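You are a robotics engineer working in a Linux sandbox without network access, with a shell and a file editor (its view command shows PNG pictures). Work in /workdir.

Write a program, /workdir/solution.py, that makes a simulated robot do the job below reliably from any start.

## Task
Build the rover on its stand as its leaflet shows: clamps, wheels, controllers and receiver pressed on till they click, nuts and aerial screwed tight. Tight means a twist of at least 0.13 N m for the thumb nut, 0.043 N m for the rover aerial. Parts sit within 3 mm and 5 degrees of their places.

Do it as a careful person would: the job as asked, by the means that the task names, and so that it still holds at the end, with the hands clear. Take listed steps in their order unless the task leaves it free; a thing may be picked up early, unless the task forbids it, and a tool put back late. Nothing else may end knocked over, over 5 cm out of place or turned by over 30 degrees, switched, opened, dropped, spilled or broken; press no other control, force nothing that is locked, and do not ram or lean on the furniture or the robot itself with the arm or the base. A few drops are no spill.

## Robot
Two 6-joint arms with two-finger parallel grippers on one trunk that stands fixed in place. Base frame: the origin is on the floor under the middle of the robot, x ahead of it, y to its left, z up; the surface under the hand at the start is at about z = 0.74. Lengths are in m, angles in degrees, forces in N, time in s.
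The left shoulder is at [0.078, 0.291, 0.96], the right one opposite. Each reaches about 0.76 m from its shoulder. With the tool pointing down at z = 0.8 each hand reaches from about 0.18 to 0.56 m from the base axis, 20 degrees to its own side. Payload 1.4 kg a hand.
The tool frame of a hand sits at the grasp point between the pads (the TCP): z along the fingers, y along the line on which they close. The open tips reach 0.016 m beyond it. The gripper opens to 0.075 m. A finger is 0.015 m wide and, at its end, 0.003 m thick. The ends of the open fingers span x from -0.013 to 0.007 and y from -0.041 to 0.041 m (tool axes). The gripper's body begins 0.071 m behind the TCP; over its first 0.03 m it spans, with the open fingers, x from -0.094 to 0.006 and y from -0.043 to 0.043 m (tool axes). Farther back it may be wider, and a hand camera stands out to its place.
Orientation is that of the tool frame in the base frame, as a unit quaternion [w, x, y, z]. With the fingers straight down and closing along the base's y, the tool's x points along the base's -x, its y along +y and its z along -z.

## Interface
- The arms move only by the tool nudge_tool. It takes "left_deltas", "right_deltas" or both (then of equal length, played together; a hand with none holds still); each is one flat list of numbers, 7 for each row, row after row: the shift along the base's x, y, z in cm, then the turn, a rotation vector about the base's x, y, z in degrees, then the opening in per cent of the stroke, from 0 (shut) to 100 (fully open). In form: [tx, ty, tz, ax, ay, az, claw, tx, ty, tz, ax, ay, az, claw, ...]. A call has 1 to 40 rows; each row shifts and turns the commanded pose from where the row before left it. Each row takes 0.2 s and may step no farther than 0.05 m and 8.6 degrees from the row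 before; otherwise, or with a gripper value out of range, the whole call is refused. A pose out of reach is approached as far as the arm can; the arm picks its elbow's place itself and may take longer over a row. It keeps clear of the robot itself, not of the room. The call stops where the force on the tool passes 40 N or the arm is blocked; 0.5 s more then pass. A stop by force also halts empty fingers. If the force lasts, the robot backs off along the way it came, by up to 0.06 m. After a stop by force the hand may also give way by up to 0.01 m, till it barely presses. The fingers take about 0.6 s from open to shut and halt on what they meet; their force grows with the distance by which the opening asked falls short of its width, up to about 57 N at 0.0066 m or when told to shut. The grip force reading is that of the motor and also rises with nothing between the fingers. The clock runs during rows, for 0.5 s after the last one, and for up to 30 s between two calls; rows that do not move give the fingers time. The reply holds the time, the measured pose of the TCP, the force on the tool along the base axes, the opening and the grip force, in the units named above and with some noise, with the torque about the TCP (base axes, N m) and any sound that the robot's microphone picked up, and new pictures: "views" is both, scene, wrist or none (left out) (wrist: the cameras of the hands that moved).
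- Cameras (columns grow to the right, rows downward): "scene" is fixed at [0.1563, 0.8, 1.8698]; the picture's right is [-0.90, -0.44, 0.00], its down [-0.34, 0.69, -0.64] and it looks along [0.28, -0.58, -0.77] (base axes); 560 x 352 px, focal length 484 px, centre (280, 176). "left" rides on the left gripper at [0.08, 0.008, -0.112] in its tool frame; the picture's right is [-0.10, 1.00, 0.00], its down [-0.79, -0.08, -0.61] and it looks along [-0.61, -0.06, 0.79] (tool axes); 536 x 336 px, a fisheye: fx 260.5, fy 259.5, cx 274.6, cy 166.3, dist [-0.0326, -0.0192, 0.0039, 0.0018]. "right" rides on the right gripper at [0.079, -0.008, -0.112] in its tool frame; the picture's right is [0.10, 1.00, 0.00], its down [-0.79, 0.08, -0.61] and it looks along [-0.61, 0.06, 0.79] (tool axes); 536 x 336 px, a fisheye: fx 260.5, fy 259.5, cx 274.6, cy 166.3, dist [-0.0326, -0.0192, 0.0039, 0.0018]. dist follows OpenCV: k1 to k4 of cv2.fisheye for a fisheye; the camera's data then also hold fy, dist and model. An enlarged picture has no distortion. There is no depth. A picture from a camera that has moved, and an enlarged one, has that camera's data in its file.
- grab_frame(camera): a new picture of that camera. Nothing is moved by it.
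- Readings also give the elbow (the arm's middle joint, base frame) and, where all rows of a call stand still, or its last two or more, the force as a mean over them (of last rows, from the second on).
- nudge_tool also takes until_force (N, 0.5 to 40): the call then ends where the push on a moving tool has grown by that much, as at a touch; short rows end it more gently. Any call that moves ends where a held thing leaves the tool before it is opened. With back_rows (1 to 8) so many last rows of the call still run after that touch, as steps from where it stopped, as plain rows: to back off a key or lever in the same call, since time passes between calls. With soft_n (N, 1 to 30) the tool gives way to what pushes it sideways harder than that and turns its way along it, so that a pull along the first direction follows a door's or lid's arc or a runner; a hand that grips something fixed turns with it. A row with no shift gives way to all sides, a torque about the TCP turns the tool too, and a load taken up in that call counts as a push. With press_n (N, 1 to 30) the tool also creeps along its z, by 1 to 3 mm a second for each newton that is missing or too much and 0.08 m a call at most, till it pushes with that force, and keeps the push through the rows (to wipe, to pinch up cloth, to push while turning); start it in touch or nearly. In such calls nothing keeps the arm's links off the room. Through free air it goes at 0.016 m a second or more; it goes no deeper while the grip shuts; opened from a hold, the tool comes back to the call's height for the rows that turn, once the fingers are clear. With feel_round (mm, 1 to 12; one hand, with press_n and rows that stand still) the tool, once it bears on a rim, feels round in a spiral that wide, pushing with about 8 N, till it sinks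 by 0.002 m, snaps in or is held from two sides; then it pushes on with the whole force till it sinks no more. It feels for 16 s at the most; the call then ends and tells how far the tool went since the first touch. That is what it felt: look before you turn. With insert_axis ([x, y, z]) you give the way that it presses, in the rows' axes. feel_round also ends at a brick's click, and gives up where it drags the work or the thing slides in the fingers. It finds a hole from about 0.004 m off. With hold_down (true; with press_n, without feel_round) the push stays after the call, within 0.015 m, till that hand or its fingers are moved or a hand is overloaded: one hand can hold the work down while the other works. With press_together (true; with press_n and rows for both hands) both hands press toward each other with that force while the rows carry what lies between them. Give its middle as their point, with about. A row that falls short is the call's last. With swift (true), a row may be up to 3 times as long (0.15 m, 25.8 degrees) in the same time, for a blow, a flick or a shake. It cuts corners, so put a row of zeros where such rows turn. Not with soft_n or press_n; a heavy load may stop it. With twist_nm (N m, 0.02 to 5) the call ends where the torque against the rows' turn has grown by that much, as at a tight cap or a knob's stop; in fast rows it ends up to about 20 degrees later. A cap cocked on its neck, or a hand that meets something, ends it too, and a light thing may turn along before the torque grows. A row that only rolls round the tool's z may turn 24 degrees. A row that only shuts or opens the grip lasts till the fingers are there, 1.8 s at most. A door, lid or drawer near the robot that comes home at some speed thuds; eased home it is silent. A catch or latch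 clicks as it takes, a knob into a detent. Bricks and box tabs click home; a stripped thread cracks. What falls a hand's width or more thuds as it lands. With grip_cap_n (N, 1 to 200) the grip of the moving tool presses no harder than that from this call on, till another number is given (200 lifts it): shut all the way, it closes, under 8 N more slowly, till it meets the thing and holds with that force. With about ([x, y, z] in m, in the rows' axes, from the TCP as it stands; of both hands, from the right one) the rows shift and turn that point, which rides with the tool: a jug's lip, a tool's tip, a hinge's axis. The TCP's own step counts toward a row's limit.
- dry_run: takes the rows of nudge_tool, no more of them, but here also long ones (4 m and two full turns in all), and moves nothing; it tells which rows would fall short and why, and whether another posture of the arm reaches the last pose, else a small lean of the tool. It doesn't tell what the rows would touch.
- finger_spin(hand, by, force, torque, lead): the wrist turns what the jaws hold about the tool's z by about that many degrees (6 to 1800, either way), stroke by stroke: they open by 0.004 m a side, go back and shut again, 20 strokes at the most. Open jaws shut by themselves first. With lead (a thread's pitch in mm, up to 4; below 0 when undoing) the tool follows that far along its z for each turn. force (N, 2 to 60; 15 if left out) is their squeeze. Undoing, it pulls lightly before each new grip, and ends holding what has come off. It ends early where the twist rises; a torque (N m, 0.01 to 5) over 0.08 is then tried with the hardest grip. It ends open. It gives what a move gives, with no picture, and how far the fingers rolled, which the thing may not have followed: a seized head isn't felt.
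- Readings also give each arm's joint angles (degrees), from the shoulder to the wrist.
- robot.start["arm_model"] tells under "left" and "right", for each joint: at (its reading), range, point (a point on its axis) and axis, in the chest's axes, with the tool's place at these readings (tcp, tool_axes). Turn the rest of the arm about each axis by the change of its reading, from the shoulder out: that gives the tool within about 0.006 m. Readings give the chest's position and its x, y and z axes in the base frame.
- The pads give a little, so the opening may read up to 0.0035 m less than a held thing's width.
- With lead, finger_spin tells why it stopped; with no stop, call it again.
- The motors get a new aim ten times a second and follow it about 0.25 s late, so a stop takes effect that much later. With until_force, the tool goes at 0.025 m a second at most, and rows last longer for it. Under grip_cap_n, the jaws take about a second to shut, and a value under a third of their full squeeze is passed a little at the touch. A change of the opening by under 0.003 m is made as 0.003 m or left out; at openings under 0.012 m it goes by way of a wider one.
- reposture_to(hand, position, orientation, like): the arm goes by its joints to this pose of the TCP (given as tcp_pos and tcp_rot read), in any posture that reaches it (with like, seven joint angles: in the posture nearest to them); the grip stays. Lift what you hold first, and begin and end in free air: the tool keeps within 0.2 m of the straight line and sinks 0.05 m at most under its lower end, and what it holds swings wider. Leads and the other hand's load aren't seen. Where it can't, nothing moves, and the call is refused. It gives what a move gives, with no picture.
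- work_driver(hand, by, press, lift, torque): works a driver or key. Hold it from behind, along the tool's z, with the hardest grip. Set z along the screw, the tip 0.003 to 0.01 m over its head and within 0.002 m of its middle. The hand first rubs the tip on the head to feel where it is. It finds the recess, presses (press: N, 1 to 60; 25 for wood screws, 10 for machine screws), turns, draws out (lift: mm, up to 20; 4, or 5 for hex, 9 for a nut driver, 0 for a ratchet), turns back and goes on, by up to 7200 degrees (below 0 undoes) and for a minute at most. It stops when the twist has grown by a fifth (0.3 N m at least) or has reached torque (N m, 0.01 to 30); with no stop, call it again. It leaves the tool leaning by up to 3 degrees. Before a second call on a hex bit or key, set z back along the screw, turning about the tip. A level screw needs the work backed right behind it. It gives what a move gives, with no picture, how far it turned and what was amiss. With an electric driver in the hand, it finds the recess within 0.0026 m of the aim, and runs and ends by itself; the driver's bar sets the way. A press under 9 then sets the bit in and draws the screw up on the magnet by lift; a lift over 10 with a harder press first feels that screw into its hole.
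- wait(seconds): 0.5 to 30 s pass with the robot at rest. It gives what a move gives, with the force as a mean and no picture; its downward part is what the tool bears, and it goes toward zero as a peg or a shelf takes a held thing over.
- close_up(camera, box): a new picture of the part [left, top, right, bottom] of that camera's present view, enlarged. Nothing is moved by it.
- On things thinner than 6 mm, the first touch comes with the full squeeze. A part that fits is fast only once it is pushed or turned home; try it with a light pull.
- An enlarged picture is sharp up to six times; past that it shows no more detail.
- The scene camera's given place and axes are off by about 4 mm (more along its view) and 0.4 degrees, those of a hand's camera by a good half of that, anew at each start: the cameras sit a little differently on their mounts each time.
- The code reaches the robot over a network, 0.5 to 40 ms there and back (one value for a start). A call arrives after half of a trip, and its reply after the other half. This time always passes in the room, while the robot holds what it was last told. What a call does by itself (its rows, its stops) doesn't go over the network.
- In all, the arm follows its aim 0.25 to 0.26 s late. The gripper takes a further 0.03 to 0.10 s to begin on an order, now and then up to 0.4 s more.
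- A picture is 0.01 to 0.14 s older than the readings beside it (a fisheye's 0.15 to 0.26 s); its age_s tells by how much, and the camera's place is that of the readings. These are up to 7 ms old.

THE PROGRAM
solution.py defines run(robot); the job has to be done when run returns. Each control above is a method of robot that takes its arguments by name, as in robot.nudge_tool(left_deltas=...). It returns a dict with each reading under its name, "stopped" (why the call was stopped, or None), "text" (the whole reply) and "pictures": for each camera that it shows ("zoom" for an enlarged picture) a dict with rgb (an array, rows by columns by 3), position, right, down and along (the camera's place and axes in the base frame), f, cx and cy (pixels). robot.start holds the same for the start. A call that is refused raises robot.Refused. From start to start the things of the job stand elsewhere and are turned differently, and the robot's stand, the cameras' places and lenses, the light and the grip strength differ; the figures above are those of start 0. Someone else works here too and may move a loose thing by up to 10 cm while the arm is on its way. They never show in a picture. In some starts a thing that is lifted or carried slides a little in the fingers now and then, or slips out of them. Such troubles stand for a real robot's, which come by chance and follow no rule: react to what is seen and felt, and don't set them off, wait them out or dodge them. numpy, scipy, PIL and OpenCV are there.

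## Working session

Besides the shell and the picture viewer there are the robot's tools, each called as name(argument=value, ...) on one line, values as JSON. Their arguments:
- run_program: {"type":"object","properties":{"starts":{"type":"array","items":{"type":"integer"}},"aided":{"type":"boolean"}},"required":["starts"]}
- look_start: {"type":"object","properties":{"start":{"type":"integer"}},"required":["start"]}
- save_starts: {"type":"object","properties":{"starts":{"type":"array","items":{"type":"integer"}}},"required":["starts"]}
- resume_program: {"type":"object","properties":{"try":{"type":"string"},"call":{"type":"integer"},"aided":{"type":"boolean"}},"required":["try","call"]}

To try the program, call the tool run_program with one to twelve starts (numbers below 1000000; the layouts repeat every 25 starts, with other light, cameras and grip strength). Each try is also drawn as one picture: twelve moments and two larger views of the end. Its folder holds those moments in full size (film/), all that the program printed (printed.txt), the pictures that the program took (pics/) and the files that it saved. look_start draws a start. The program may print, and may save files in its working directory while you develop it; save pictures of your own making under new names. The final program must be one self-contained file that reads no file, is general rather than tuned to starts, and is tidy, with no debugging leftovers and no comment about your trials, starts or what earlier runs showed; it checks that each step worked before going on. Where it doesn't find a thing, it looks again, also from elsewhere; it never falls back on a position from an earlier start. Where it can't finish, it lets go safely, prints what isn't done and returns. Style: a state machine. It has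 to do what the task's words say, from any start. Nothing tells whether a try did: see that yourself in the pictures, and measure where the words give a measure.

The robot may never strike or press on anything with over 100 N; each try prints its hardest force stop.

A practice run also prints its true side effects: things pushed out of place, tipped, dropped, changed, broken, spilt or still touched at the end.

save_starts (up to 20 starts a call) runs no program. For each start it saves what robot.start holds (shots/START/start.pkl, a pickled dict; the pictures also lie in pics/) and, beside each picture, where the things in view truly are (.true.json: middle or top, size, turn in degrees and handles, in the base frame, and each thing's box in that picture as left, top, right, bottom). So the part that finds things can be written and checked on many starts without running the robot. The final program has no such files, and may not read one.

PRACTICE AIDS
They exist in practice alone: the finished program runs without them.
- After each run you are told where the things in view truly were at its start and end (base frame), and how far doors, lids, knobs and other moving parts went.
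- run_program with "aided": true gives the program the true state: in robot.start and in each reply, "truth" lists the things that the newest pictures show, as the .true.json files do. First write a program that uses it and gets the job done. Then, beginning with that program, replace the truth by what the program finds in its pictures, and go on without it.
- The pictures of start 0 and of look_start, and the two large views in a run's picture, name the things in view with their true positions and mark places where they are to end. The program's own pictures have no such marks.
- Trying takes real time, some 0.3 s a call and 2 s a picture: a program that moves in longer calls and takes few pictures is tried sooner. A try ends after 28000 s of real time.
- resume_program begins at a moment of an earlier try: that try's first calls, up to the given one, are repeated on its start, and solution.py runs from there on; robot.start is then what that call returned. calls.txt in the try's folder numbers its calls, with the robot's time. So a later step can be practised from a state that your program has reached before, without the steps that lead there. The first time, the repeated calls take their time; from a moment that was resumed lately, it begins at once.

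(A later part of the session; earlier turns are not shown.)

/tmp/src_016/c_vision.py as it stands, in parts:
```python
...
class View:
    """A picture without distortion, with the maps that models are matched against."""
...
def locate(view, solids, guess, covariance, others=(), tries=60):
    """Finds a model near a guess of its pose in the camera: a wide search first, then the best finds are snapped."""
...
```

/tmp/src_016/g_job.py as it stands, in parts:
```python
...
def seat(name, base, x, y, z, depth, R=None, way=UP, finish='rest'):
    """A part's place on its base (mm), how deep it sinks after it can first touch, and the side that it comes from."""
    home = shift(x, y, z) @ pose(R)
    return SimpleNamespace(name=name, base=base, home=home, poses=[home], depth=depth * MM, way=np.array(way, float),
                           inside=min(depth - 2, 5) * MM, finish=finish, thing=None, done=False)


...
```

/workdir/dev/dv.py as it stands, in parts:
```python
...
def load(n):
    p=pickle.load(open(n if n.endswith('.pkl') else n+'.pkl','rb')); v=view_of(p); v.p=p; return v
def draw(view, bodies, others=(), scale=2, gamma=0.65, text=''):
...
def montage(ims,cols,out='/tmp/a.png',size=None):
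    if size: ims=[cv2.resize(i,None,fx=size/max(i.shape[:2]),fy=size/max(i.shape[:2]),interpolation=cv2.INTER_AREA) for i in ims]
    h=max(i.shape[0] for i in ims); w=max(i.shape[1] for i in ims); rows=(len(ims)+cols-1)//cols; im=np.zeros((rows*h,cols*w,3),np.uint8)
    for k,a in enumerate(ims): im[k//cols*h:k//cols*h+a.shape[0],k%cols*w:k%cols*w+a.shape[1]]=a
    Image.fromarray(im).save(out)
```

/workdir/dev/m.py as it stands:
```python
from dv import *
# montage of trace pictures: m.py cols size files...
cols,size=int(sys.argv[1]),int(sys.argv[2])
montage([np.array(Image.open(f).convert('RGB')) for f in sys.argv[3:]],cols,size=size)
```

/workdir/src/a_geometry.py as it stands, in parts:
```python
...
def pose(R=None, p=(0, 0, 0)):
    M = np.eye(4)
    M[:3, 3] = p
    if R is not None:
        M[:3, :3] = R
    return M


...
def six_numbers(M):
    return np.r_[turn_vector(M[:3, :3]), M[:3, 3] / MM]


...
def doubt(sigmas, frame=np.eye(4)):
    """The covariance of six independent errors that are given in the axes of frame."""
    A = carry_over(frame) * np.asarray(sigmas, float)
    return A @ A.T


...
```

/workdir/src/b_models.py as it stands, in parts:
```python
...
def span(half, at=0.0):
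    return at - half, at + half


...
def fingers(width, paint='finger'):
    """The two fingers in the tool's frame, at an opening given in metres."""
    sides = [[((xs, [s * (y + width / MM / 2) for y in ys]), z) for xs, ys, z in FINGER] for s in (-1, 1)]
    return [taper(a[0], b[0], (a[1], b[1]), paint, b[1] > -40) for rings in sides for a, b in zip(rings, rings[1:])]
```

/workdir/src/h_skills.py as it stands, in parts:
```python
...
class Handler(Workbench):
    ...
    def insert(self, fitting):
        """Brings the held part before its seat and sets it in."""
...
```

View /tmp/a.png

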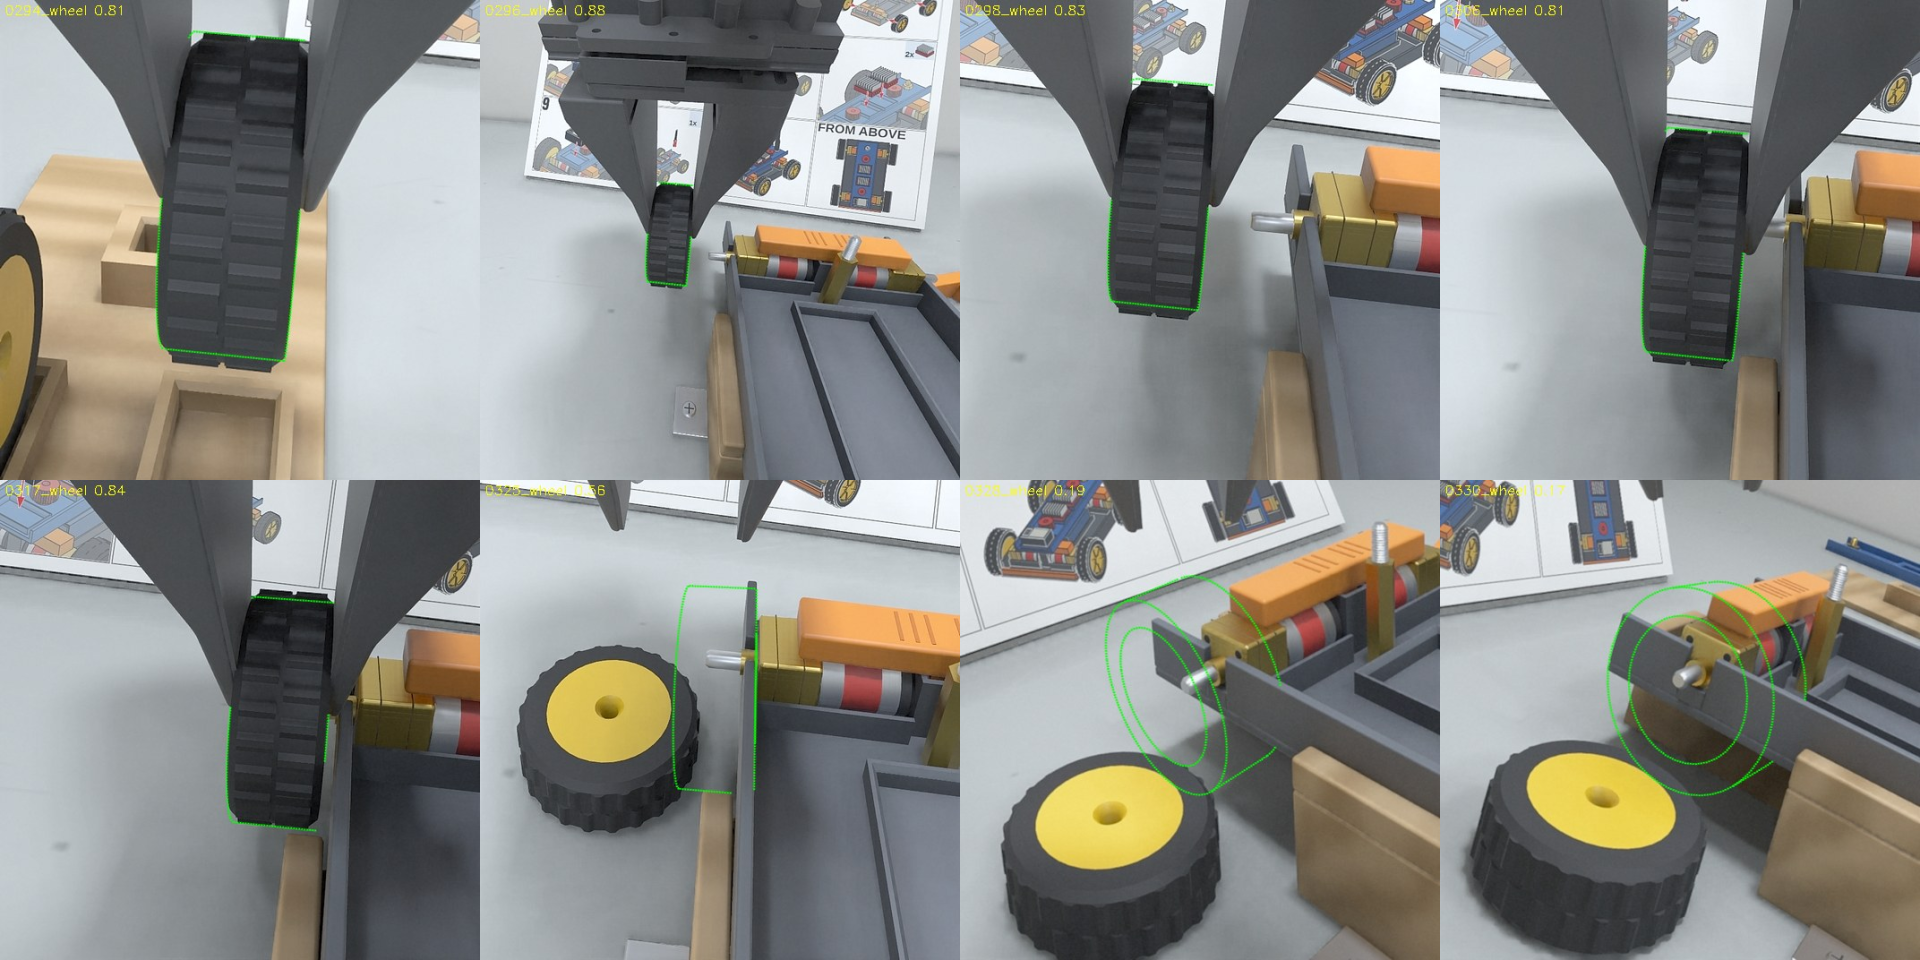

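```bash
cd /workdir; for s in 4 2 8 9; do echo == $s; awk '/STATE tidy/{f=1} f' runs/019_start$s/log.txt | grep -v "stops so\|press \[" | cut -c1-150 | tail -n +1 | head -130 | grep -v "see chassis" | awk 'length>0' | tail -60; done
```

```text
== 4
[53 103s]    ROUTE right 52.0 staged 1.35 [ 590.22 -394.75  739.97]
[53 103s] STATE inspect 11 deck
[55 110s]   see deck found 0.62 sure 0.5 surprise 2.2 moved [-0.37 -0.15  0.12  0.33 -1.86  1.6 ]
[55 110s]   see deck found 0.74 sure 0.69 surprise 1.0 moved [-1.02 -0.15  0.05 -0.07 -0.06  0.11]
[55 110s] STATE plan 11 deck
[55 110s]    ROUTE right 52.0  0.23 [ 590.47 -396.65  741.71]
[55 110s] STATE take 11 deck
[58 114s]   see deck found 0.65 sure 0.59 surprise 2.4 moved [-0.49 -0.13 -0.1  -1.   -1.27  1.08]
[63 120s]    grip 51.1 for 52.0 [-0.12 -0.64  0.03  0.85 -0.55  0.44]
[66 122s]   see deck found 0.7 sure 0.68 surprise 0.6 moved [-0.04 -0.03  0.02 -0.6   0.33  0.  ]
[66 122s] STATE fit 11 deck
[68 128s]   see deck found 0.73 sure 0.69 surprise 0.1 moved [-0.14 -0.03 -0.05 -0.07 -0.07  0.12]
[68 128s]    aim 37.61 [-1.43 -0.36  0.  ] room 35.71 23.68
[70 130s]   see deck found 0.73 sure 0.7 surprise 0.1 moved [-0.02  0.09  0.15  0.04  0.11  0.18]
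[70 130s]    aim 15.81 [-1.   -0.28  0.  ] room 35.63 22.16
[75 136s]      advance 5.43 [-1.78 -0.33  0.  ]
[76 137s]      advance 0.03 [-0.31  0.61  0.  ]
[79 139s]   see deck found 0.73 sure 0.7 surprise 0.4 moved [ 0.04  0.03  0.02  0.22 -0.28  0.01]
[79 139s]    aim 0.56 [0.02 0.1  0.  ] room 35.7 22.69
[82 144s] STATE check 11 deck
[83 144s]   see deck found 0.64 sure 0.59 surprise 0.1 moved [-0.44 -0.2  -0.09  0.18  0.02  0.62]
[83 144s]    MISFIT deck [ 0.07 -0.09  0.79] 0.11
[83 144s] STATE choose 11 deck
[83 144s] STATE plan 16 receiver
[83 144s]    ROUTE left 21.8  0.51 [379.78 163.33 740.05]
[83 144s] STATE inspect 16 receiver
[86 152s]   see battery found 0.97 sure 0.86 surprise 8.2 moved [-0.33 -0.73  0.75  1.62 -0.51 -1.53]
[86 152s]   see motor found 0.68 sure 0.45 surprise 2.7 moved [-0.19 -0.06 -0.59 -1.13 -0.07 -0.94]
[86 152s]   see motor found 0.79 sure 0.71 surprise 0.7 moved [-0.18 -0.03  0.01 -1.37  0.86 -0.46]
[86 152s]   see receiver found 1.0 sure 0.82 surprise 4.8 moved [-0.52 -0.59  0.06 -0.96  1.54  0.86]
[86 152s]   see receiver found 0.83 sure 0.43 surprise 1.4 moved [-0.73 -0.83 -0.03 -0.09  0.11  0.5 ]
[86 152s] STATE plan 16 receiver
[86 152s]    ROUTE left 21.8  0.52 [378.82 164.88 740.86]
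[86 152s] STATE take 16 receiver
[89 156s]   see receiver found 1.0 sure 0.88 surprise 2.9 moved [-0.08 -0.01 -0.02 -0.35  0.9   1.44]
[92 160s]    grip 20.7 for 21.8 [-0.06 -0.38 -0.06  1.33 -0.82  1.61]
[95 163s]   see receiver found 1.0 sure 0.57 surprise 1.5 moved [ 0.21  0.15 -0.16  0.46  0.36  0.43]
[95 163s] STATE fit 16 receiver
[97 167s]   see receiver found 0.84 sure 0.48 surprise 0.7 moved [ 0.    0.09 -0.56 -0.04  0.19  0.36]
[97 167s]   see deck found 0.72 sure 0.72 surprise 1.5 moved [ 0.02 -0.01 -0.06  0.22  0.36  0.15]
[97 167s]    aim 37.93 [ 0.92  1.28 -0.  ] room 31.04 3.22
[99 170s]   see receiver found 0.88 sure 0.38 surprise 0.9 moved [ 0.5   0.02  0.23 -0.2   0.59  0.65]
[99 170s]   see receiver found 0.88 sure 0.38 surprise 0.1 moved [ 0.55 -0.02  0.24 -0.18  0.73  0.75]
[99 170s]   see deck found 0.85 sure 0.84 surprise 4.5 moved [ 0.04 -0.04  0.06  0.78 -0.11 -0.12]
[99 170s]    aim 7.31 [ 0.53 -1.07  0.  ] room 31.16 2.83
[102 175s]      dipped [ 1.69 -1.7   1.06]
[103 176s]      cornered [-3.11  3.64  2.46]
[104 178s]      flat [ 0.33  0.09 -0.58 -3.49  5.14  1.99]
[105 179s]      twisted [ 0.38  0.17 -0.76 -2.41  4.12  1.39]
[108 181s]   see receiver found 0.81 sure 0.29 surprise 2.5 moved [-0.35 -0.06 -0.01  0.34 -1.08 -0.65]
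[108 181s]   see receiver found 0.81 sure 0.28 surprise 0.5 moved [ 0.42 -0.17  0.5   0.48  1.55  1.13]
[108 181s]   see deck found 0.76 sure 0.74 surprise 40.8 moved [ 0.43  0.04  0.98 -0.97  0.15 -1.12]
[108 181s]    aim 1.77 [-0.7  -0.11  0.  ] room 30.74 3.42
[121 199s] STATE check 16 receiver
[122 199s]   see deck found 0.84 sure 0.79 surprise 3.6 moved [ 0.07  0.01  0.47  0.02  0.3  -0.1 ]
[122 199s]   see receiver found 0.57 sure 0.25 surprise 9.0 moved [ 1.05  1.78 -0.1   4.08 -0.83  2.19]
[122 199s]   see receiver found 0.93 sure 0.43 surprise 5.2 moved [-0.58 14.6  -0.06  1.35  2.88  5.97]
[122 199s]    MISFIT receiver [-6.46  0.6   3.49] 15.69
[122 199s] STATE plan 16 receiver
[122 199s] STATE finish 16 receiver
== 2
[116 228s] STATE plan None None
[116 228s] STATE tidy None None
[116 228s] STATE choose None None
[116 228s] STATE plan 11 deck
[116 228s]    ROUTE right 52.0  0.92 [ 629.72 -537.38  740.75]
[116 228s] STATE inspect 11 deck
[118 233s]   see deck found 0.76 sure 0.69 surprise 7.9 moved [-0.72 -0.26 -0.02 -2.35  0.6   3.13]
[118 233s]   see deck found 0.67 sure 0.58 surprise 2.3 moved [-1.46 -0.42 -0.01  0.02 -0.07  0.02]
[118 233s] STATE plan 11 deck
[118 233s]    ROUTE right 52.0  0.92 [ 627.37 -536.78  743.13]
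[118 233s] STATE take 11 deck
[121 237s]   see deck found 0.74 sure 0.74 surprise 10.9 moved [-0.82 -0.27 -0.02  0.31 -0.25  3.85]
[123 241s]    grip 50.8 for 52.0 [ 0.05  0.03  0.32  1.56 -0.71  0.97]
[126 244s]   see deck found 0.71 sure 0.67 surprise 0.0 moved [-0.04 -0.08  0.03  0.   -0.05 -0.15]
[126 244s] STATE fit 11 deck
[128 249s]   see deck found 0.68 sure 0.63 surprise 0.6 moved [ 0.06  0.22 -0.02 -0.3   0.34  0.44]
[128 249s]    aim 36.53 [-1.58 -3.23  0.  ] room 48.9 20.95
[130 251s]   see deck found 0.7 sure 0.7 surprise 0.2 moved [-0.02 -0.1  -0.09  0.29 -0.11 -0.08]
[130 251s]    aim 13.88 [-2.15 -2.75  0.  ] room 48.88 21.13
[135 256s]      advance 5.13 [-1.63 -1.45  0.  ]
[136 257s]      advance 0.88 [ 0.51 -0.67  0.  ]
[139 259s]   see deck found 0.66 sure 0.66 surprise 0.2 moved [-0.05 -0.02 -0.01  0.36 -0.12 -0.18]
[139 259s]    aim 0.71 [ 0.55 -0.51  0.  ] room 48.99 21.32
[142 264s] STATE check 11 deck
[143 264s]   see deck found 0.71 sure 0.65 surprise 0.4 moved [-0.12  0.26  0.08 -0.5   0.7  -0.38]
[143 264s]    MISFIT deck [0.05 0.2  0.33] 0.08
[143 264s] STATE choose 11 deck
[143 264s] STATE plan 16 receiver
[143 264s]    ROUTE left 21.8  1.36 [607.92  26.25 742.12]
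[143 264s] STATE inspect 16 receiver
[146 274s]   see rack found 0.9 sure 0.12 surprise 8.4 moved [ -0.1   -0.24   3.14  -0.64 -11.04   3.89]
[146 274s]   see wheel found 0.0 sure 0.0 surprise 0.0 moved [0. 0. 0. 0. 0. 0.]
[146 274s]   see wheel found 0.74 sure 0.23 surprise 4.9 moved [-2.41 -0.98  1.93 -0.64  1.52  4.18]
[146 274s]   see motor found 0.0 sure 0.0 surprise 0.0 moved [0. 0. 0. 0. 0. 0.]
[146 274s]   see nut found 0.76 sure 0.63 surprise 3.3 moved [  0.01   0.     0.43  -2.9  -11.06   1.95]
[146 274s]   see motor found 0.7 sure 0.54 surprise 3.0 moved [-0.5   0.24 -0.38 -2.01 -7.74  0.45]
[146 274s]   see clamp found 0.0 sure 0.0 surprise 0.0 moved [0. 0. 0. 0. 0. 0.]
[146 274s]   see clamp found 0.0 sure 0.0 surprise 0.0 moved [0. 0. 0. 0. 0. 0.]
[146 274s]   see controller found 0.69 sure 0.0 surprise 19.0 moved [  0.27   0.12  -2.67  20.22 -13.7    3.87]
[146 274s]   see controller found 0.75 sure 0.56 surprise 3.2 moved [ 0.05  0.18 -0.47 -2.03  0.67  1.48]
[146 274s]   see receiver found 0.82 sure 0.79 surprise 11.5 moved [ 0.12 -0.02 -0.13 -0.57 -0.2   3.27]
[146 274s] STATE plan 16 receiver
[146 274s]    ROUTE left 21.8  1.52 [607.35  26.05 743.27]
[146 274s] STATE take 16 receiver
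[149 278s]   see receiver found 0.88 sure 0.86 surprise 15.1 moved [-0.43 -0.14  0.1   3.51 -0.53  3.15]
[153 283s]    grip 20.7 for 21.8 [-0.04 -0.1   0.03 -1.58  0.56 -1.95]
[156 286s]   see receiver found 0.99 sure 0.87 surprise 7.3 moved [ 0.22 -0.1   0.1   1.48 -1.12  0.09]
[156 286s] STATE fit 16 receiver
[158 289s]   see receiver found 0.76 sure 0.57 surprise 5.4 moved [ 2.74  0.1   0.54 -0.33  1.24 -1.87]
[158 289s]    aim 38.21 [ 0.63  2.49 -0.  ] room 24.15 2.86
[160 291s]   see receiver found 0.97 sure 0.91 surprise 2.6 moved [-2.77  0.   -0.26 -0.1  -1.22  1.24]
[160 291s]   see deck found 0.71 sure 0.69 surprise 5.1 moved [-0.02 -0.01 -0.15  0.66  0.44 -0.04]
[160 291s]    aim 8.75 [-2.93 -2.68  0.  ] room 18.48 1.47
[166 298s]      dipped [ 2.54 -0.66 -0.44]
[167 299s]      cornered [-2.64  4.09  0.55]
[168 301s]      flat [ 1.84 -0.73 -1.19 -6.47 15.6  -7.21]
[169 303s]      twisted [ 2.05 -0.68 -0.94 -2.85 13.77 -9.84]
[172 304s]   see receiver found 0.85 sure 0.62 surprise 0.2 moved [-0.03 -0.05  0.14 -0.18  0.02  0.  ]
[172 304s]    aim -9.58 [-13.3   -2.16   0.  ] room 18.99 1.36
[184 320s] STATE check 16 receiver
== 8
[112 241s]   see deck found 0.52 sure 0.44 surprise 0.0 moved [ 0.03  0.03 -0.03  0.11 -0.18  0.48]
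[112 241s]    aim 14.63 [-1.66 -0.99  0.  ] room 39.76 25.2
[116 246s]      advance 6.3 [-0.65 -0.61  0.  ]
[117 247s]      advance 0.88 [ 0.49 -0.1   0.  ]
[120 249s]   see deck found 0.53 sure 0.45 surprise 0.4 moved [ 0.01  0.15  0.04 -0.36  0.23 -0.35]
[120 249s]    aim 0.68 [ 0.24 -0.13  0.  ] room 39.66 24.72
[123 254s] STATE check 11 deck
[124 254s]   see deck found 0.61 sure 0.52 surprise 0.6 moved [-0.87 -0.47  1.05 -0.18  0.74  0.11]
[124 254s]    MISFIT deck [-0.06  0.79  0.7 ] 0.64
[124 254s] STATE choose 11 deck
[124 254s] STATE plan 14 controller
[124 254s]    ROUTE right 26.9  0.21 [ 587.   -222.65  740.11]
[124 254s] STATE inspect 14 controller
[126 258s]   see motor found 0.0 sure 0.0 surprise 0.0 moved [0. 0. 0. 0. 0. 0.]
[126 258s]   see motor found 0.74 sure 0.71 surprise 2.1 moved [-0.33 -0.29 -0.58 -1.44 -4.82  0.45]
[126 258s]   see controller found 0.82 sure 0.42 surprise 1.0 moved [ 0.11 -0.22  2.75 -0.98  0.75  0.47]
[126 258s] STATE plan 14 controller
[126 258s]    ROUTE right 26.9  0.21 [ 586.01 -221.9   740.47]
[126 258s] STATE take 14 controller
[129 261s]   see controller found 0.92 sure 0.36 surprise 1.3 moved [ 0.11 -0.01 -0.53  0.18  0.23  0.84]
[129 261s] STATE search 14 controller
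[131 264s]   see round found 0.0 sure 0.0 surprise 0.0 moved [0. 0. 0. 0. 0. 0.]
[131 264s]    found controller [ 586.52 -224.42  739.94] 0.56
[131 264s] STATE plan 14 controller
[131 264s]    ROUTE right 26.9  0.21 [ 586.52 -224.42  739.94]
[131 264s] STATE inspect 14 controller
[133 268s]   see motor found 0.0 sure 0.0 surprise 0.0 moved [0. 0. 0. 0. 0. 0.]
[133 268s]   see controller found 0.75 sure 0.46 surprise 2.9 moved [ 0.01 -0.08  8.18  0.15  2.58 -0.12]
[133 268s] STATE plan 14 controller
[133 268s]    ROUTE right 26.9  0.21 [ 586.67 -221.85  739.88]
[133 268s] STATE take 14 controller
[136 271s]   see controller found 0.93 sure 0.35 surprise 0.7 moved [ 0.17 -0.   -0.12 -0.65 -0.2   0.5 ]
[136 271s] STATE search 14 controller
[138 274s]   see round found 0.0 sure 0.0 surprise 0.0 moved [0. 0. 0. 0. 0. 0.]
[138 274s]    found controller [ 586.97 -225.1   740.07] 0.5
[138 274s] STATE plan 14 controller
[138 274s]    ROUTE right 26.9  0.21 [ 586.97 -225.1   740.07]
[138 274s] STATE inspect 14 controller
[140 278s]   see motor found 0.0 sure 0.0 surprise 0.0 moved [0. 0. 0. 0. 0. 0.]
[140 278s]   see motor found 0.8 sure 0.79 surprise 1.5 moved [-0.35  0.02 -1.91 -1.58 -5.27  0.27]
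[140 278s]   see controller found 0.75 sure 0.44 surprise 2.8 moved [-0.05 -0.11  7.77 -0.44  3.16 -0.26]
[140 278s] STATE plan 14 controller
[140 278s]    ROUTE right 26.9  0.21 [ 586.53 -221.94  739.74]
[140 278s] STATE take 14 controller
[143 282s]   see controller found 0.91 sure 0.33 surprise 0.5 moved [ 0.17 -0.01 -0.13 -0.96  0.33  0.16]
[143 282s] STATE search 14 controller
[145 285s]   see round found 0.0 sure 0.0 surprise 0.0 moved [0. 0. 0. 0. 0. 0.]
[145 285s]    found controller [ 586.75 -225.07  740.04] 0.48
[145 285s] STATE plan 14 controller
[145 285s]    ROUTE right 26.9  0.21 [ 586.75 -225.07  740.04]
[145 285s] STATE inspect 14 controller
[147 289s]   see motor found 0.0 sure 0.0 surprise 0.0 moved [0. 0. 0. 0. 0. 0.]
[147 289s]   see controller found 0.78 sure 0.46 surprise 2.4 moved [ 0.05 -0.09  7.48 -0.06  2.89  0.11]
[147 289s] STATE plan 14 controller
[147 289s]    ROUTE right 26.9  0.21 [ 586.69 -222.17  740.11]
[147 289s] STATE take 14 controller
[150 292s]   see controller found 0.91 sure 0.34 surprise 0.9 moved [ 0.16  0.01 -0.15 -0.65  0.19  0.62]
[150 292s] STATE search 14 controller
[152 295s]   see round found 0.0 sure 0.0 surprise 0.0 moved [0. 0. 0. 0. 0. 0.]
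[152 295s]    found controller [ 585.81 -224.55  739.94] 0.57
== 9
[179 332s]    ROUTE left 69.8 staged 2.77 [668.16  40.43 739.98]
[179 332s] STATE take 10 battery
[182 336s]   see battery found 0.98 sure 0.72 surprise 6.2 moved [ 0.63 -0.68 -0.18  2.14 -0.66  0.05]
[188 343s]    grip 68.9 for 69.8 [-0.23 -0.18  0.03  1.63 -0.03  5.37]
[191 346s]   see battery found 0.92 sure 0.76 surprise 9.0 moved [ 0.63  0.57  0.43 -1.3   1.16  0.23]
[191 346s] STATE stage 10 battery
[193 350s]   see battery found 0.9 sure 0.76 surprise 2.8 moved [-0.37  0.12  0.68 -0.61 -0.1   0.84]
[198 357s] STATE plan 10 battery
[198 357s]    ROUTE right 34.8  0.21 [481.09 -26.6  738.69]
[198 357s] STATE inspect 10 battery
[201 365s]   see rack found 0.63 sure 0.6 surprise 0.8 moved [ 0.18  0.11 -1.34 -0.91  1.26 -0.5 ]
[201 365s]   see wheel found 0.65 sure 0.58 surprise 1.4 moved [ 2.25 -0.41  0.74 -0.99  1.06 -0.42]
[201 365s]   see holder found 0.7 sure 0.69 surprise 2.8 moved [-0.14 -0.25 -0.05  7.32  1.02 -1.1 ]
[201 365s]   see aerial found 1.0 sure 0.87 surprise 1.2 moved [ 0.55  0.42  0.2  -1.42  1.31  2.73]
[201 365s]   see motor found 0.88 sure 0.82 surprise 0.8 moved [ 0.19 -0.1   1.66  0.41 -0.57 -0.51]
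[201 365s]   see controller found 0.77 sure 0.67 surprise 0.4 moved [ 0.02 -0.15  1.67 -0.01 -0.19 -0.17]
[201 365s]   see battery found 0.99 sure 0.85 surprise 1.5 moved [ 0.08  0.29 -1.32 -2.71  0.05  0.42]
[201 365s] STATE plan 10 battery
[201 365s]    ROUTE right 34.8  0.21 [478.38 -26.56 740.42]
[201 365s] STATE take 10 battery
[204 369s]   see battery found 0.99 sure 0.85 surprise 1.3 moved [0.21 0.25 0.14 0.09 0.84 0.59]
[208 374s]    grip 34.0 for 34.8 [ 0.03 -0.22  0.02 -0.12  0.08 -0.35]
[211 377s]   see battery found 0.94 sure 0.61 surprise 0.2 moved [-0.06  0.36  0.01 -0.19  0.16  0.19]
[211 377s] STATE fit 10 battery
[213 380s]   see battery found 0.88 sure 0.49 surprise 1.6 moved [-0.38  0.88 -0.31 -0.49 -0.5   0.48]
[213 380s]    aim 31.08 [-4.26 -1.99  0.  ] room 52.69 1.83
[215 382s]   see battery found 0.9 sure 0.45 surprise 0.2 moved [ 0.16 -0.47  0.13 -0.11  0.08 -0.08]
[215 382s]   see battery found 0.9 sure 0.45 surprise 0.0 moved [ 0.17 -0.47  0.14 -0.11  0.08 -0.08]
[215 382s]    aim 6.27 [-2.45 -1.16  0.  ] room 52.02 2.09
[219 387s]      dipped [-2.86 -1.99  2.63]
[220 388s]      cornered [0.24 1.25 1.68]
[221 390s]      flat [-0.57  0.08  0.25 -0.77  3.09  1.56]
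[222 391s]      twisted [ 0.12  0.3  -0.01 -0.9   1.14  0.46]
[225 393s]   see battery found 0.87 sure 0.38 surprise 0.3 moved [ 0.08 -1.41  0.12  0.33  0.01  0.05]
[225 393s]   see battery found 0.87 sure 0.38 surprise 0.0 moved [ 0.09 -1.41  0.12  0.32  0.02  0.05]
[225 393s]    aim 1.46 [-1.32  0.06  0.  ] room 49.01 1.63
[228 398s] STATE check 10 battery
[229 398s]   see battery found 0.96 sure 0.74 surprise 0.7 moved [-0.13  1.16 -0.18 -0.48 -1.03 -0.27]
[229 398s]    MISFIT battery [-1.72 -0.14  1.42] 0.17
[229 398s] STATE choose 10 battery
[229 398s] STATE plan 11 deck
[229 398s]    ROUTE right 52.0  0.54 [ 488.69 -521.01  739.98]
[229 398s] STATE inspect 11 deck
[231 402s]   see rack found 0.57 sure 0.54 surprise 1.7 moved [-0.55  0.08 -0.11 -0.12 -1.29 -0.09]
[231 402s]   see wheel found 0.72 sure 0.66 surprise 3.0 moved [ 0.95  0.05  0.3   5.39  2.7  -3.72]
[231 402s]   see nut found 0.89 sure 0.82 surprise 0.9 moved [-0.08  0.29  1.55  2.4  -2.61  0.37]
[231 402s]   see deck found 0.73 sure 0.67 surprise 2.3 moved [-0.48 -0.    0.2  -0.36 -1.71  1.27]
[231 402s]   see deck found 0.61 sure 0.49 surprise 1.2 moved [-1.02 -0.19 -0.01  0.07 -0.02  0.07]
[231 402s] STATE plan 11 deck
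[231 402s]    ROUTE right 52.0  0.18 [ 488.34 -522.72  741.27]
[231 402s] STATE take 11 deck
[234 407s]   see deck found 0.68 sure 0.61 surprise 1.5 moved [-0.29 -0.04 -0.15 -0.97 -1.35  1.11]
[237 412s]    grip 51.0 for 52.0 [0.01 0.29 0.14 0.38 0.92 0.39]
[240 414s]   see deck found 0.76 sure 0.72 surprise 0.2 moved [-0.23  0.01 -0.06  0.   -0.06  0.25]
[240 414s] STATE fit 11 deck
[242 419s]   see deck found 0.74 sure 0.7 surprise 0.6 moved [-0.17  0.08 -0.02 -0.55 -0.26  0.02]
[242 419s]    aim 41.71 [-1.81  2.27  0.  ] room 36.83 18.84
[244 422s]   see deck found 0.72 sure 0.67 surprise 0.5 moved [ 0.02 -0.01 -0.1   0.17  0.31  0.31]
[244 422s]    aim 15.2 [-1.73  0.78  0.  ] room 36.7 15.95
[247 425s]      advance 5.89 [-1.36  0.07  0.  ]
```

```bash
cd /workdir/runs; python /workdir/dev/m.py 4 480 019_start4/tr/0099_receiver.jpg 019_start4/tr/0108_receiver.jpg 019_start4/tr/0108_deck.jpg 019_start4/tr/0122x_receiver.jpg 019_start2/tr/0160_receiver.jpg 019_start2/tr/0172_receiver.jpg 019_start8/tr/0129_controller.jpg 019_start9/tr/0225_battery.jpg; awk '/\[108 /{f=1} f' 019_start4/log.txt | grep press | cut -c1-120;  awk '/\[247 /{f=1} f' 019_start9/log.txt | grep -v "see "| cut -c1-120 | head -40
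```

```text
[109 183s]      press [-0.01 -0.01 -5.  ] [ 0.25  0.06 -0.14 -0.12  0.77 -1.5 ] [-1.9  1.6  2.8]
[110 184s]      press [ -0.02  -0.01 -10.  ] [ 0.59  0.21 -0.18 -0.9   1.98 -7.02] [ 0.3 -1.   7.4]
[111 186s]      press [ -0.02  -0.02 -14.  ] [  0.92   0.19  -0.18  -0.95   3.04 -10.93] [ 0.3  0.1 10.6]
[112 187s]      press [ -0.03  -0.02 -17.  ] [  1.06   0.34  -0.22  -1.39   3.4  -11.72] [-2.   0.5 12.9]
[113 188s]      press [ -0.03  -0.02 -20.  ] [  1.33   0.26  -0.2   -1.9    3.28 -12.14] [-0.1  0.  15.8]
[114 189s]      press [ -0.03  -0.03 -23.  ] [  1.57   0.5   -0.35  -2.28   3.79 -12.55] [-1.1 -0.9 19. ]
[115 190s]      press [ -0.04  -0.03 -26.  ] [  1.89   1.    -0.3   -3.44   4.55 -14.5 ] [-0.9  0.3 21.1]
[116 191s]      press [  0.47  -0.55 -29.  ] [  1.89   1.16  -0.34  -4.27   4.78 -15.52] [-1.2  0.5 24.4]
[117 192s]      press [  0.58  -2.36 -32.  ] [  1.73   1.3   -0.4   -5.44   2.86 -17.45] [-1.5  2.5 26.5]
[247 425s]      advance 5.89 [-1.36  0.07  0.  ]
[248 427s]      advance 0.39 [0.51 0.57 0.  ]
[251 428s]    aim 0.67 [ 0.31 -0.01  0.  ] room 36.42 15.94
[254 433s] STATE check 11 deck
[255 433s]    MISFIT deck [ 0.4  -0.16  0.51] 0.42
[255 433s] STATE choose 11 deck
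[255 433s] STATE plan 16 receiver
[255 433s]    ROUTE left 21.8  0.97 [450.97 311.8  740.14]
[255 433s] STATE inspect 16 receiver
[258 443s] STATE plan 16 receiver
[258 443s]    ROUTE left 21.8  0.98 [448.22 315.19 743.09]
[258 443s] STATE take 16 receiver
[265 451s]    grip 20.8 for 21.8 [-0.11 -0.11  0.03  0.06  0.5  -0.33]
[268 454s] STATE fit 16 receiver
[270 461s]    aim 35.41 [ 0.12  4.6  -0.03] room 24.13 4.92
[272 464s]    aim 16.15 [ 1.59 -3.13  0.02] room 13.18 2.47
[278 471s]      dipped [ 1.33 -1.61  2.35]
[279 472s]      cornered [-3.26  4.23 -0.22]
[280 474s]      flat [-0.05 -0.39 -1.08 -5.37  5.71 -0.44]
[281 475s]      twisted [ 0.19 -0.13 -0.74 -3.91  3.8  -0.64]
[284 477s]    aim 0.39 [-2.56 -1.95  0.02] room 12.68 2.2
[285 479s]      press [-0.01 -0.03 -5.  ] [ 0.36 -0.   -0.    0.02  1.16 -3.66] [ 4.3 -4.3  4.6]
[286 480s]      press [ -0.03  -0.07 -10.  ] [ 1.15  0.36 -0.13 -0.93  3.09 -9.  ] [-4.6  2.6  7.2]
[287 481s]      press [ -0.04  -0.09 -14.  ] [  1.74   0.86   0.    -2.68   5.19 -14.62] [-7.2  3.9 10.7]
[288 482s]      press [  1.24  -2.31 -16.99] [  1.82   0.86  -0.17  -2.99   3.14 -14.67] [-2.1  3.7 13.6]
[289 483s]      press [  2.47  -4.45 -19.98] [  1.72   0.61  -0.15  -3.3    2.27 -15.67] [-3.   3.2 15.9]
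[290 484s]      press [  4.01  -7.1  -22.96] [  1.53   0.21  -0.25  -3.04   1.54 -16.05] [ 0.9  2.3 20.3]
[291 486s]      press [  5.19  -9.15 -25.95] [  1.61   0.13  -0.22  -3.67   1.09 -17.26] [-6.1  8.  22.3]
[292 487s]      press [  6.52 -11.45 -28.94] [  1.79   0.18  -0.51  -4.3    0.43 -19.16] [-1.8  6.4 24.9]
[296 492s] STATE check 16 receiver
[297 492s]    MISFIT receiver [ 5.03 -4.08  0.98] 13.63
[297 492s] STATE plan 16 receiver
[297 492s] STATE finish 16 receiver
```

View /tmp/a.png

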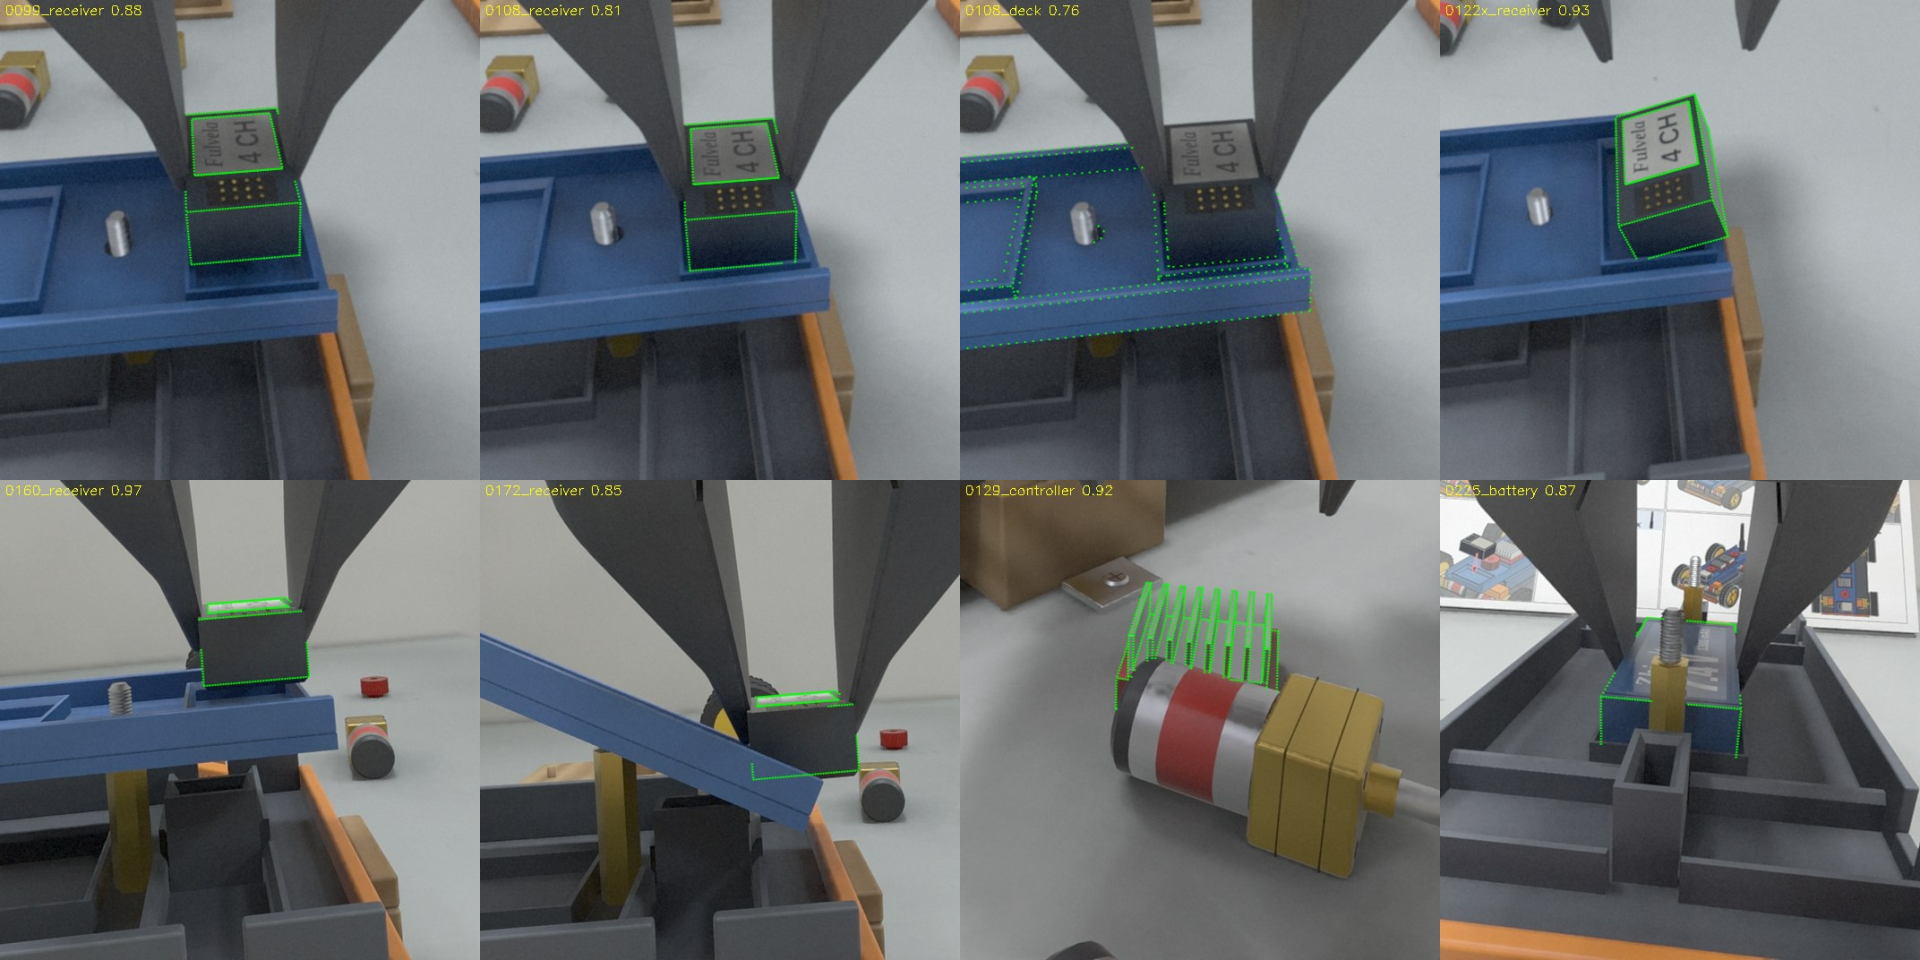

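```bash
cd /workdir/runs; python - <<'EOF'
import json,glob
for f in glob.glob('/workdir/shots/3/pics/*scene.true.json'):
    d=json.load(open(f)); L=d if isinstance(d,list) else d.get('things',d)
    for t in L:
        if 'wheel' in str(t.get('name')): print(t); break
EOF
cat > /tmp/t.py <<'EOF'
import sys; sys.path.insert(0,'/workdir/dev')
from dv import *
ims=[]
for f in ['019_start5/tr/0259_wheel','019_start3/tr/0225_wheel','019_start3/tr/0202_wheel']:
    d=pickle.load(open(f+'.pkl','rb')); v=View(d['rgb'],d['f'],d['centre'],d['pose'])
    im=draw(v,[(MODELS['wheel'],d['fit'])],scale=2,gamma=0.5); ims.append(im)
montage(ims,3,size=660)
EOF
python /tmp/t.py
```

```text
{'name': 'rover wheel', 'centre': [0.617, 0.195, 0.772], 'size': [0.055, 0.055, 0.02], 'yaw': 136.0, 'tilt': 90, 'foot_top_z': [0.745, 0.8], 'box': [186, 211, 208, 229]}
```

View /tmp/a.png

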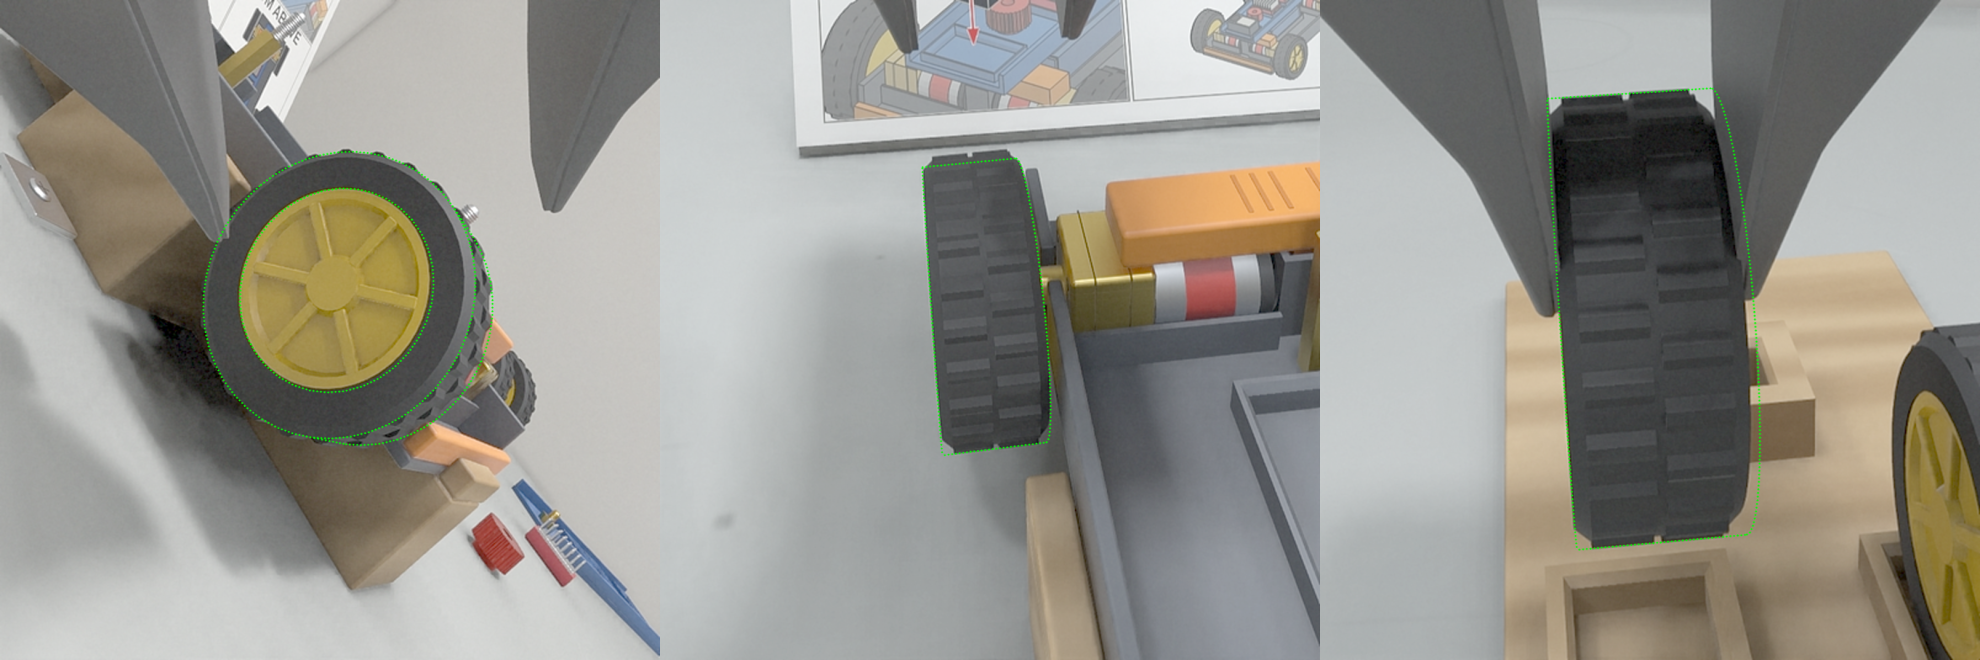

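```bash
cd /workdir/runs; cat > /tmp/t.py <<'EOF'
import sys; sys.path.insert(0,'/workdir/dev')
from dv import *
def L(f):
    d=pickle.load(open(f+'_wheel.pkl','rb')); d['v']=View(d['rgb'],d['f'],d['centre'],d['pose']); d['o']=[(fingers(round(d['width'],4)),d['tool'])]; return d
mounted=[L(f'019_start{s}/tr/{n:04d}') for s,n in [(3,240),(3,257),(3,307),(3,337),(5,259),(5,295)]]
held=[[L(f'019_start{s}/tr/{n:04d}') for n in ns] for s,ns in [(3,(202,204,206,217)),(3,(269,271,273,283)),(5,(223,225,227,237)),(6,(294,296,298,306,317))]]
def model(R,zt,rf,rh): return [rod(R,span(zt),'black',sides=48),rod((R-0.5,rf),(zt,10),'black',sides=48),rod((rf,R-0.5),(-10,-zt),'black',sides=48),rod(rh,span(10.05),'yellow',sides=36)]
for P in [None,(27.2,8,25.3,19),(27.7,7.8,25.3,19),(28.0,7.8,25.3,19),(28.3,7.8,25.3,19),(27.7,7.8,24.8,18.7),(28,7.8,25.8,18.7)]:
    m=model(*P) if P else MODELS['wheel']; out=[];fo=[]
    for d in mounted:
        f=locate(d['v'],m,d['guess'],doubt([3,3,.1,1.5,1.5,2.5]),d['o'],10); out.append(six_numbers(inv(d['guess'])@f.pose)[3:]); fo.append(f.found)
    sp=[];fh=[];me=[]
    for ds in held:
        g=inv(ds[0]['tool'])@ds[0]['guess']; x=[]
        for d in ds:
            at=inv(g)@pose(None,(0,0,.011))
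            f=locate(d['v'],m,d['tool']@g,doubt([0.7,3,0.7,1.5,0.5,1.5],at),d['o'],15); x.append(((inv(d['tool'])@f.pose)[:3,3]-g[:3,3])/MM); fh.append(f.found)
        sp.append(np.std(x,0)); me.append(np.mean(x,0))
    print(P,'mounted',np.mean(out,0),np.std(out,0),round(np.mean(fo),2),'held sd',np.mean(sp,0),'mean',np.mean(me,0),round(np.mean(fh),2))
EOF
OMP_NUM_THREADS=1 python /tmp/t.py
```

```text
None mounted [ 0.    0.5  -3.82] [1.58 0.14 0.88] 0.55 held sd [1.04 0.16 1.15] mean [-2.51  0.05  0.24] 0.78
(27.2, 8, 25.3, 19) mounted [-0.88 -0.21 -1.13] [0.5  0.55 1.3 ] 0.63 held sd [0.19 0.15 0.43] mean [-1.33  0.09 -1.59] 0.81
(27.7, 7.8, 25.3, 19) mounted [-0.58 -0.02 -1.48] [0.54 0.3  0.7 ] 0.67 held sd [0.32 0.17 0.51] mean [-1.42  0.09 -1.84] 0.8
(28.0, 7.8, 25.3, 19) mounted [-0.35  0.18 -2.24] [0.86 0.17 0.74] 0.62 held sd [0.27 0.14 0.48] mean [-1.72  0.15 -1.72] 0.77
(28.3, 7.8, 25.3, 19) mounted [-0.15  0.28 -2.71] [1.43 0.17 0.41] 0.56 held sd [0.48 0.17 0.54] mean [-1.55  0.11 -1.78] 0.78
(27.7, 7.8, 24.8, 18.7) mounted [-0.67 -0.17 -0.73] [0.78 0.29 0.35] 0.57 held sd [0.31 0.15 0.52] mean [-1.25  0.13 -2.19] 0.83
(28, 7.8, 25.8, 18.7) mounted [-0.27  0.35 -2.3 ] [0.93 0.18 0.78] 0.55 held sd [0.24 0.15 0.42] mean [-1.89  0.1  -1.37] 0.73
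```

```bash
cd /workdir/runs; sed -n 320,326p 019_start6/calls.txt | cut -c1-400; cat > /tmp/t.py <<'EOF'
import sys; sys.path.insert(0,'/workdir/dev')
from harness import *
from i_machine import *
for f in ['019_start6/ck/0324_check','019_start3/ck/0224_check','019_start3/ck/0290_check','019_start5/ck/0244_check']:
    j=pickle.load(open(f+'.pkl','rb')); a=j.watcher; t=j.seat.thing
    print(f,a.hand,'sag',a.sag/MM,'opening',j.carry.leave.opening/MM,'tool in wheel',(a.pose-t.pose)[:3,3]/MM,'wheel off',(t.local-j.seat.home)[:3,3]/MM,'z',a.pose[:3,2],'y',a.pose[:3,1])
EOF
python /tmp/t.py
```

```text
320 452.7 s nudge_tool
321 454.4 s nudge_tool
322 455.1 s nudge_tool
323 456.2 s nudge_tool
324 458.4 s nudge_tool
325 458.4 s close_up
326 463.9 s nudge_tool
019_start6/ck/0324_check right sag [1.41 1.81 2.34] opening 26.0 tool in wheel [-15.74   8.22  74.23] wheel off [ 1.35 -3.74 -0.73] z [ 0.43  0.02 -0.9 ] y [-0.01  1.    0.01]
019_start3/ck/0224_check left sag [ 0.34 -2.44  2.5 ] opening 23.0 tool in wheel [-15.51  -1.19  84.22] wheel off [ 1.   -2.69 -0.95] z [ 0.46 -0.02 -0.89] y [ 0.03  1.   -0.01]
019_start3/ck/0290_check right sag [0.66 0.47 1.74] opening 23.0 tool in wheel [-17.65  -3.55  72.59] wheel off [1.33 1.85 0.37] z [ 0.55 -0.   -0.83] y [ 0.  1. -0.]
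019_start5/ck/0244_check right sag [0.96 0.03 0.31] opening 26.0 tool in wheel [-14.8    3.95  71.56] wheel off [ 1.79 -2.81 -0.29] z [ 0.39 -0.01 -0.92] y [ 0.01  1.   -0.  ]
```

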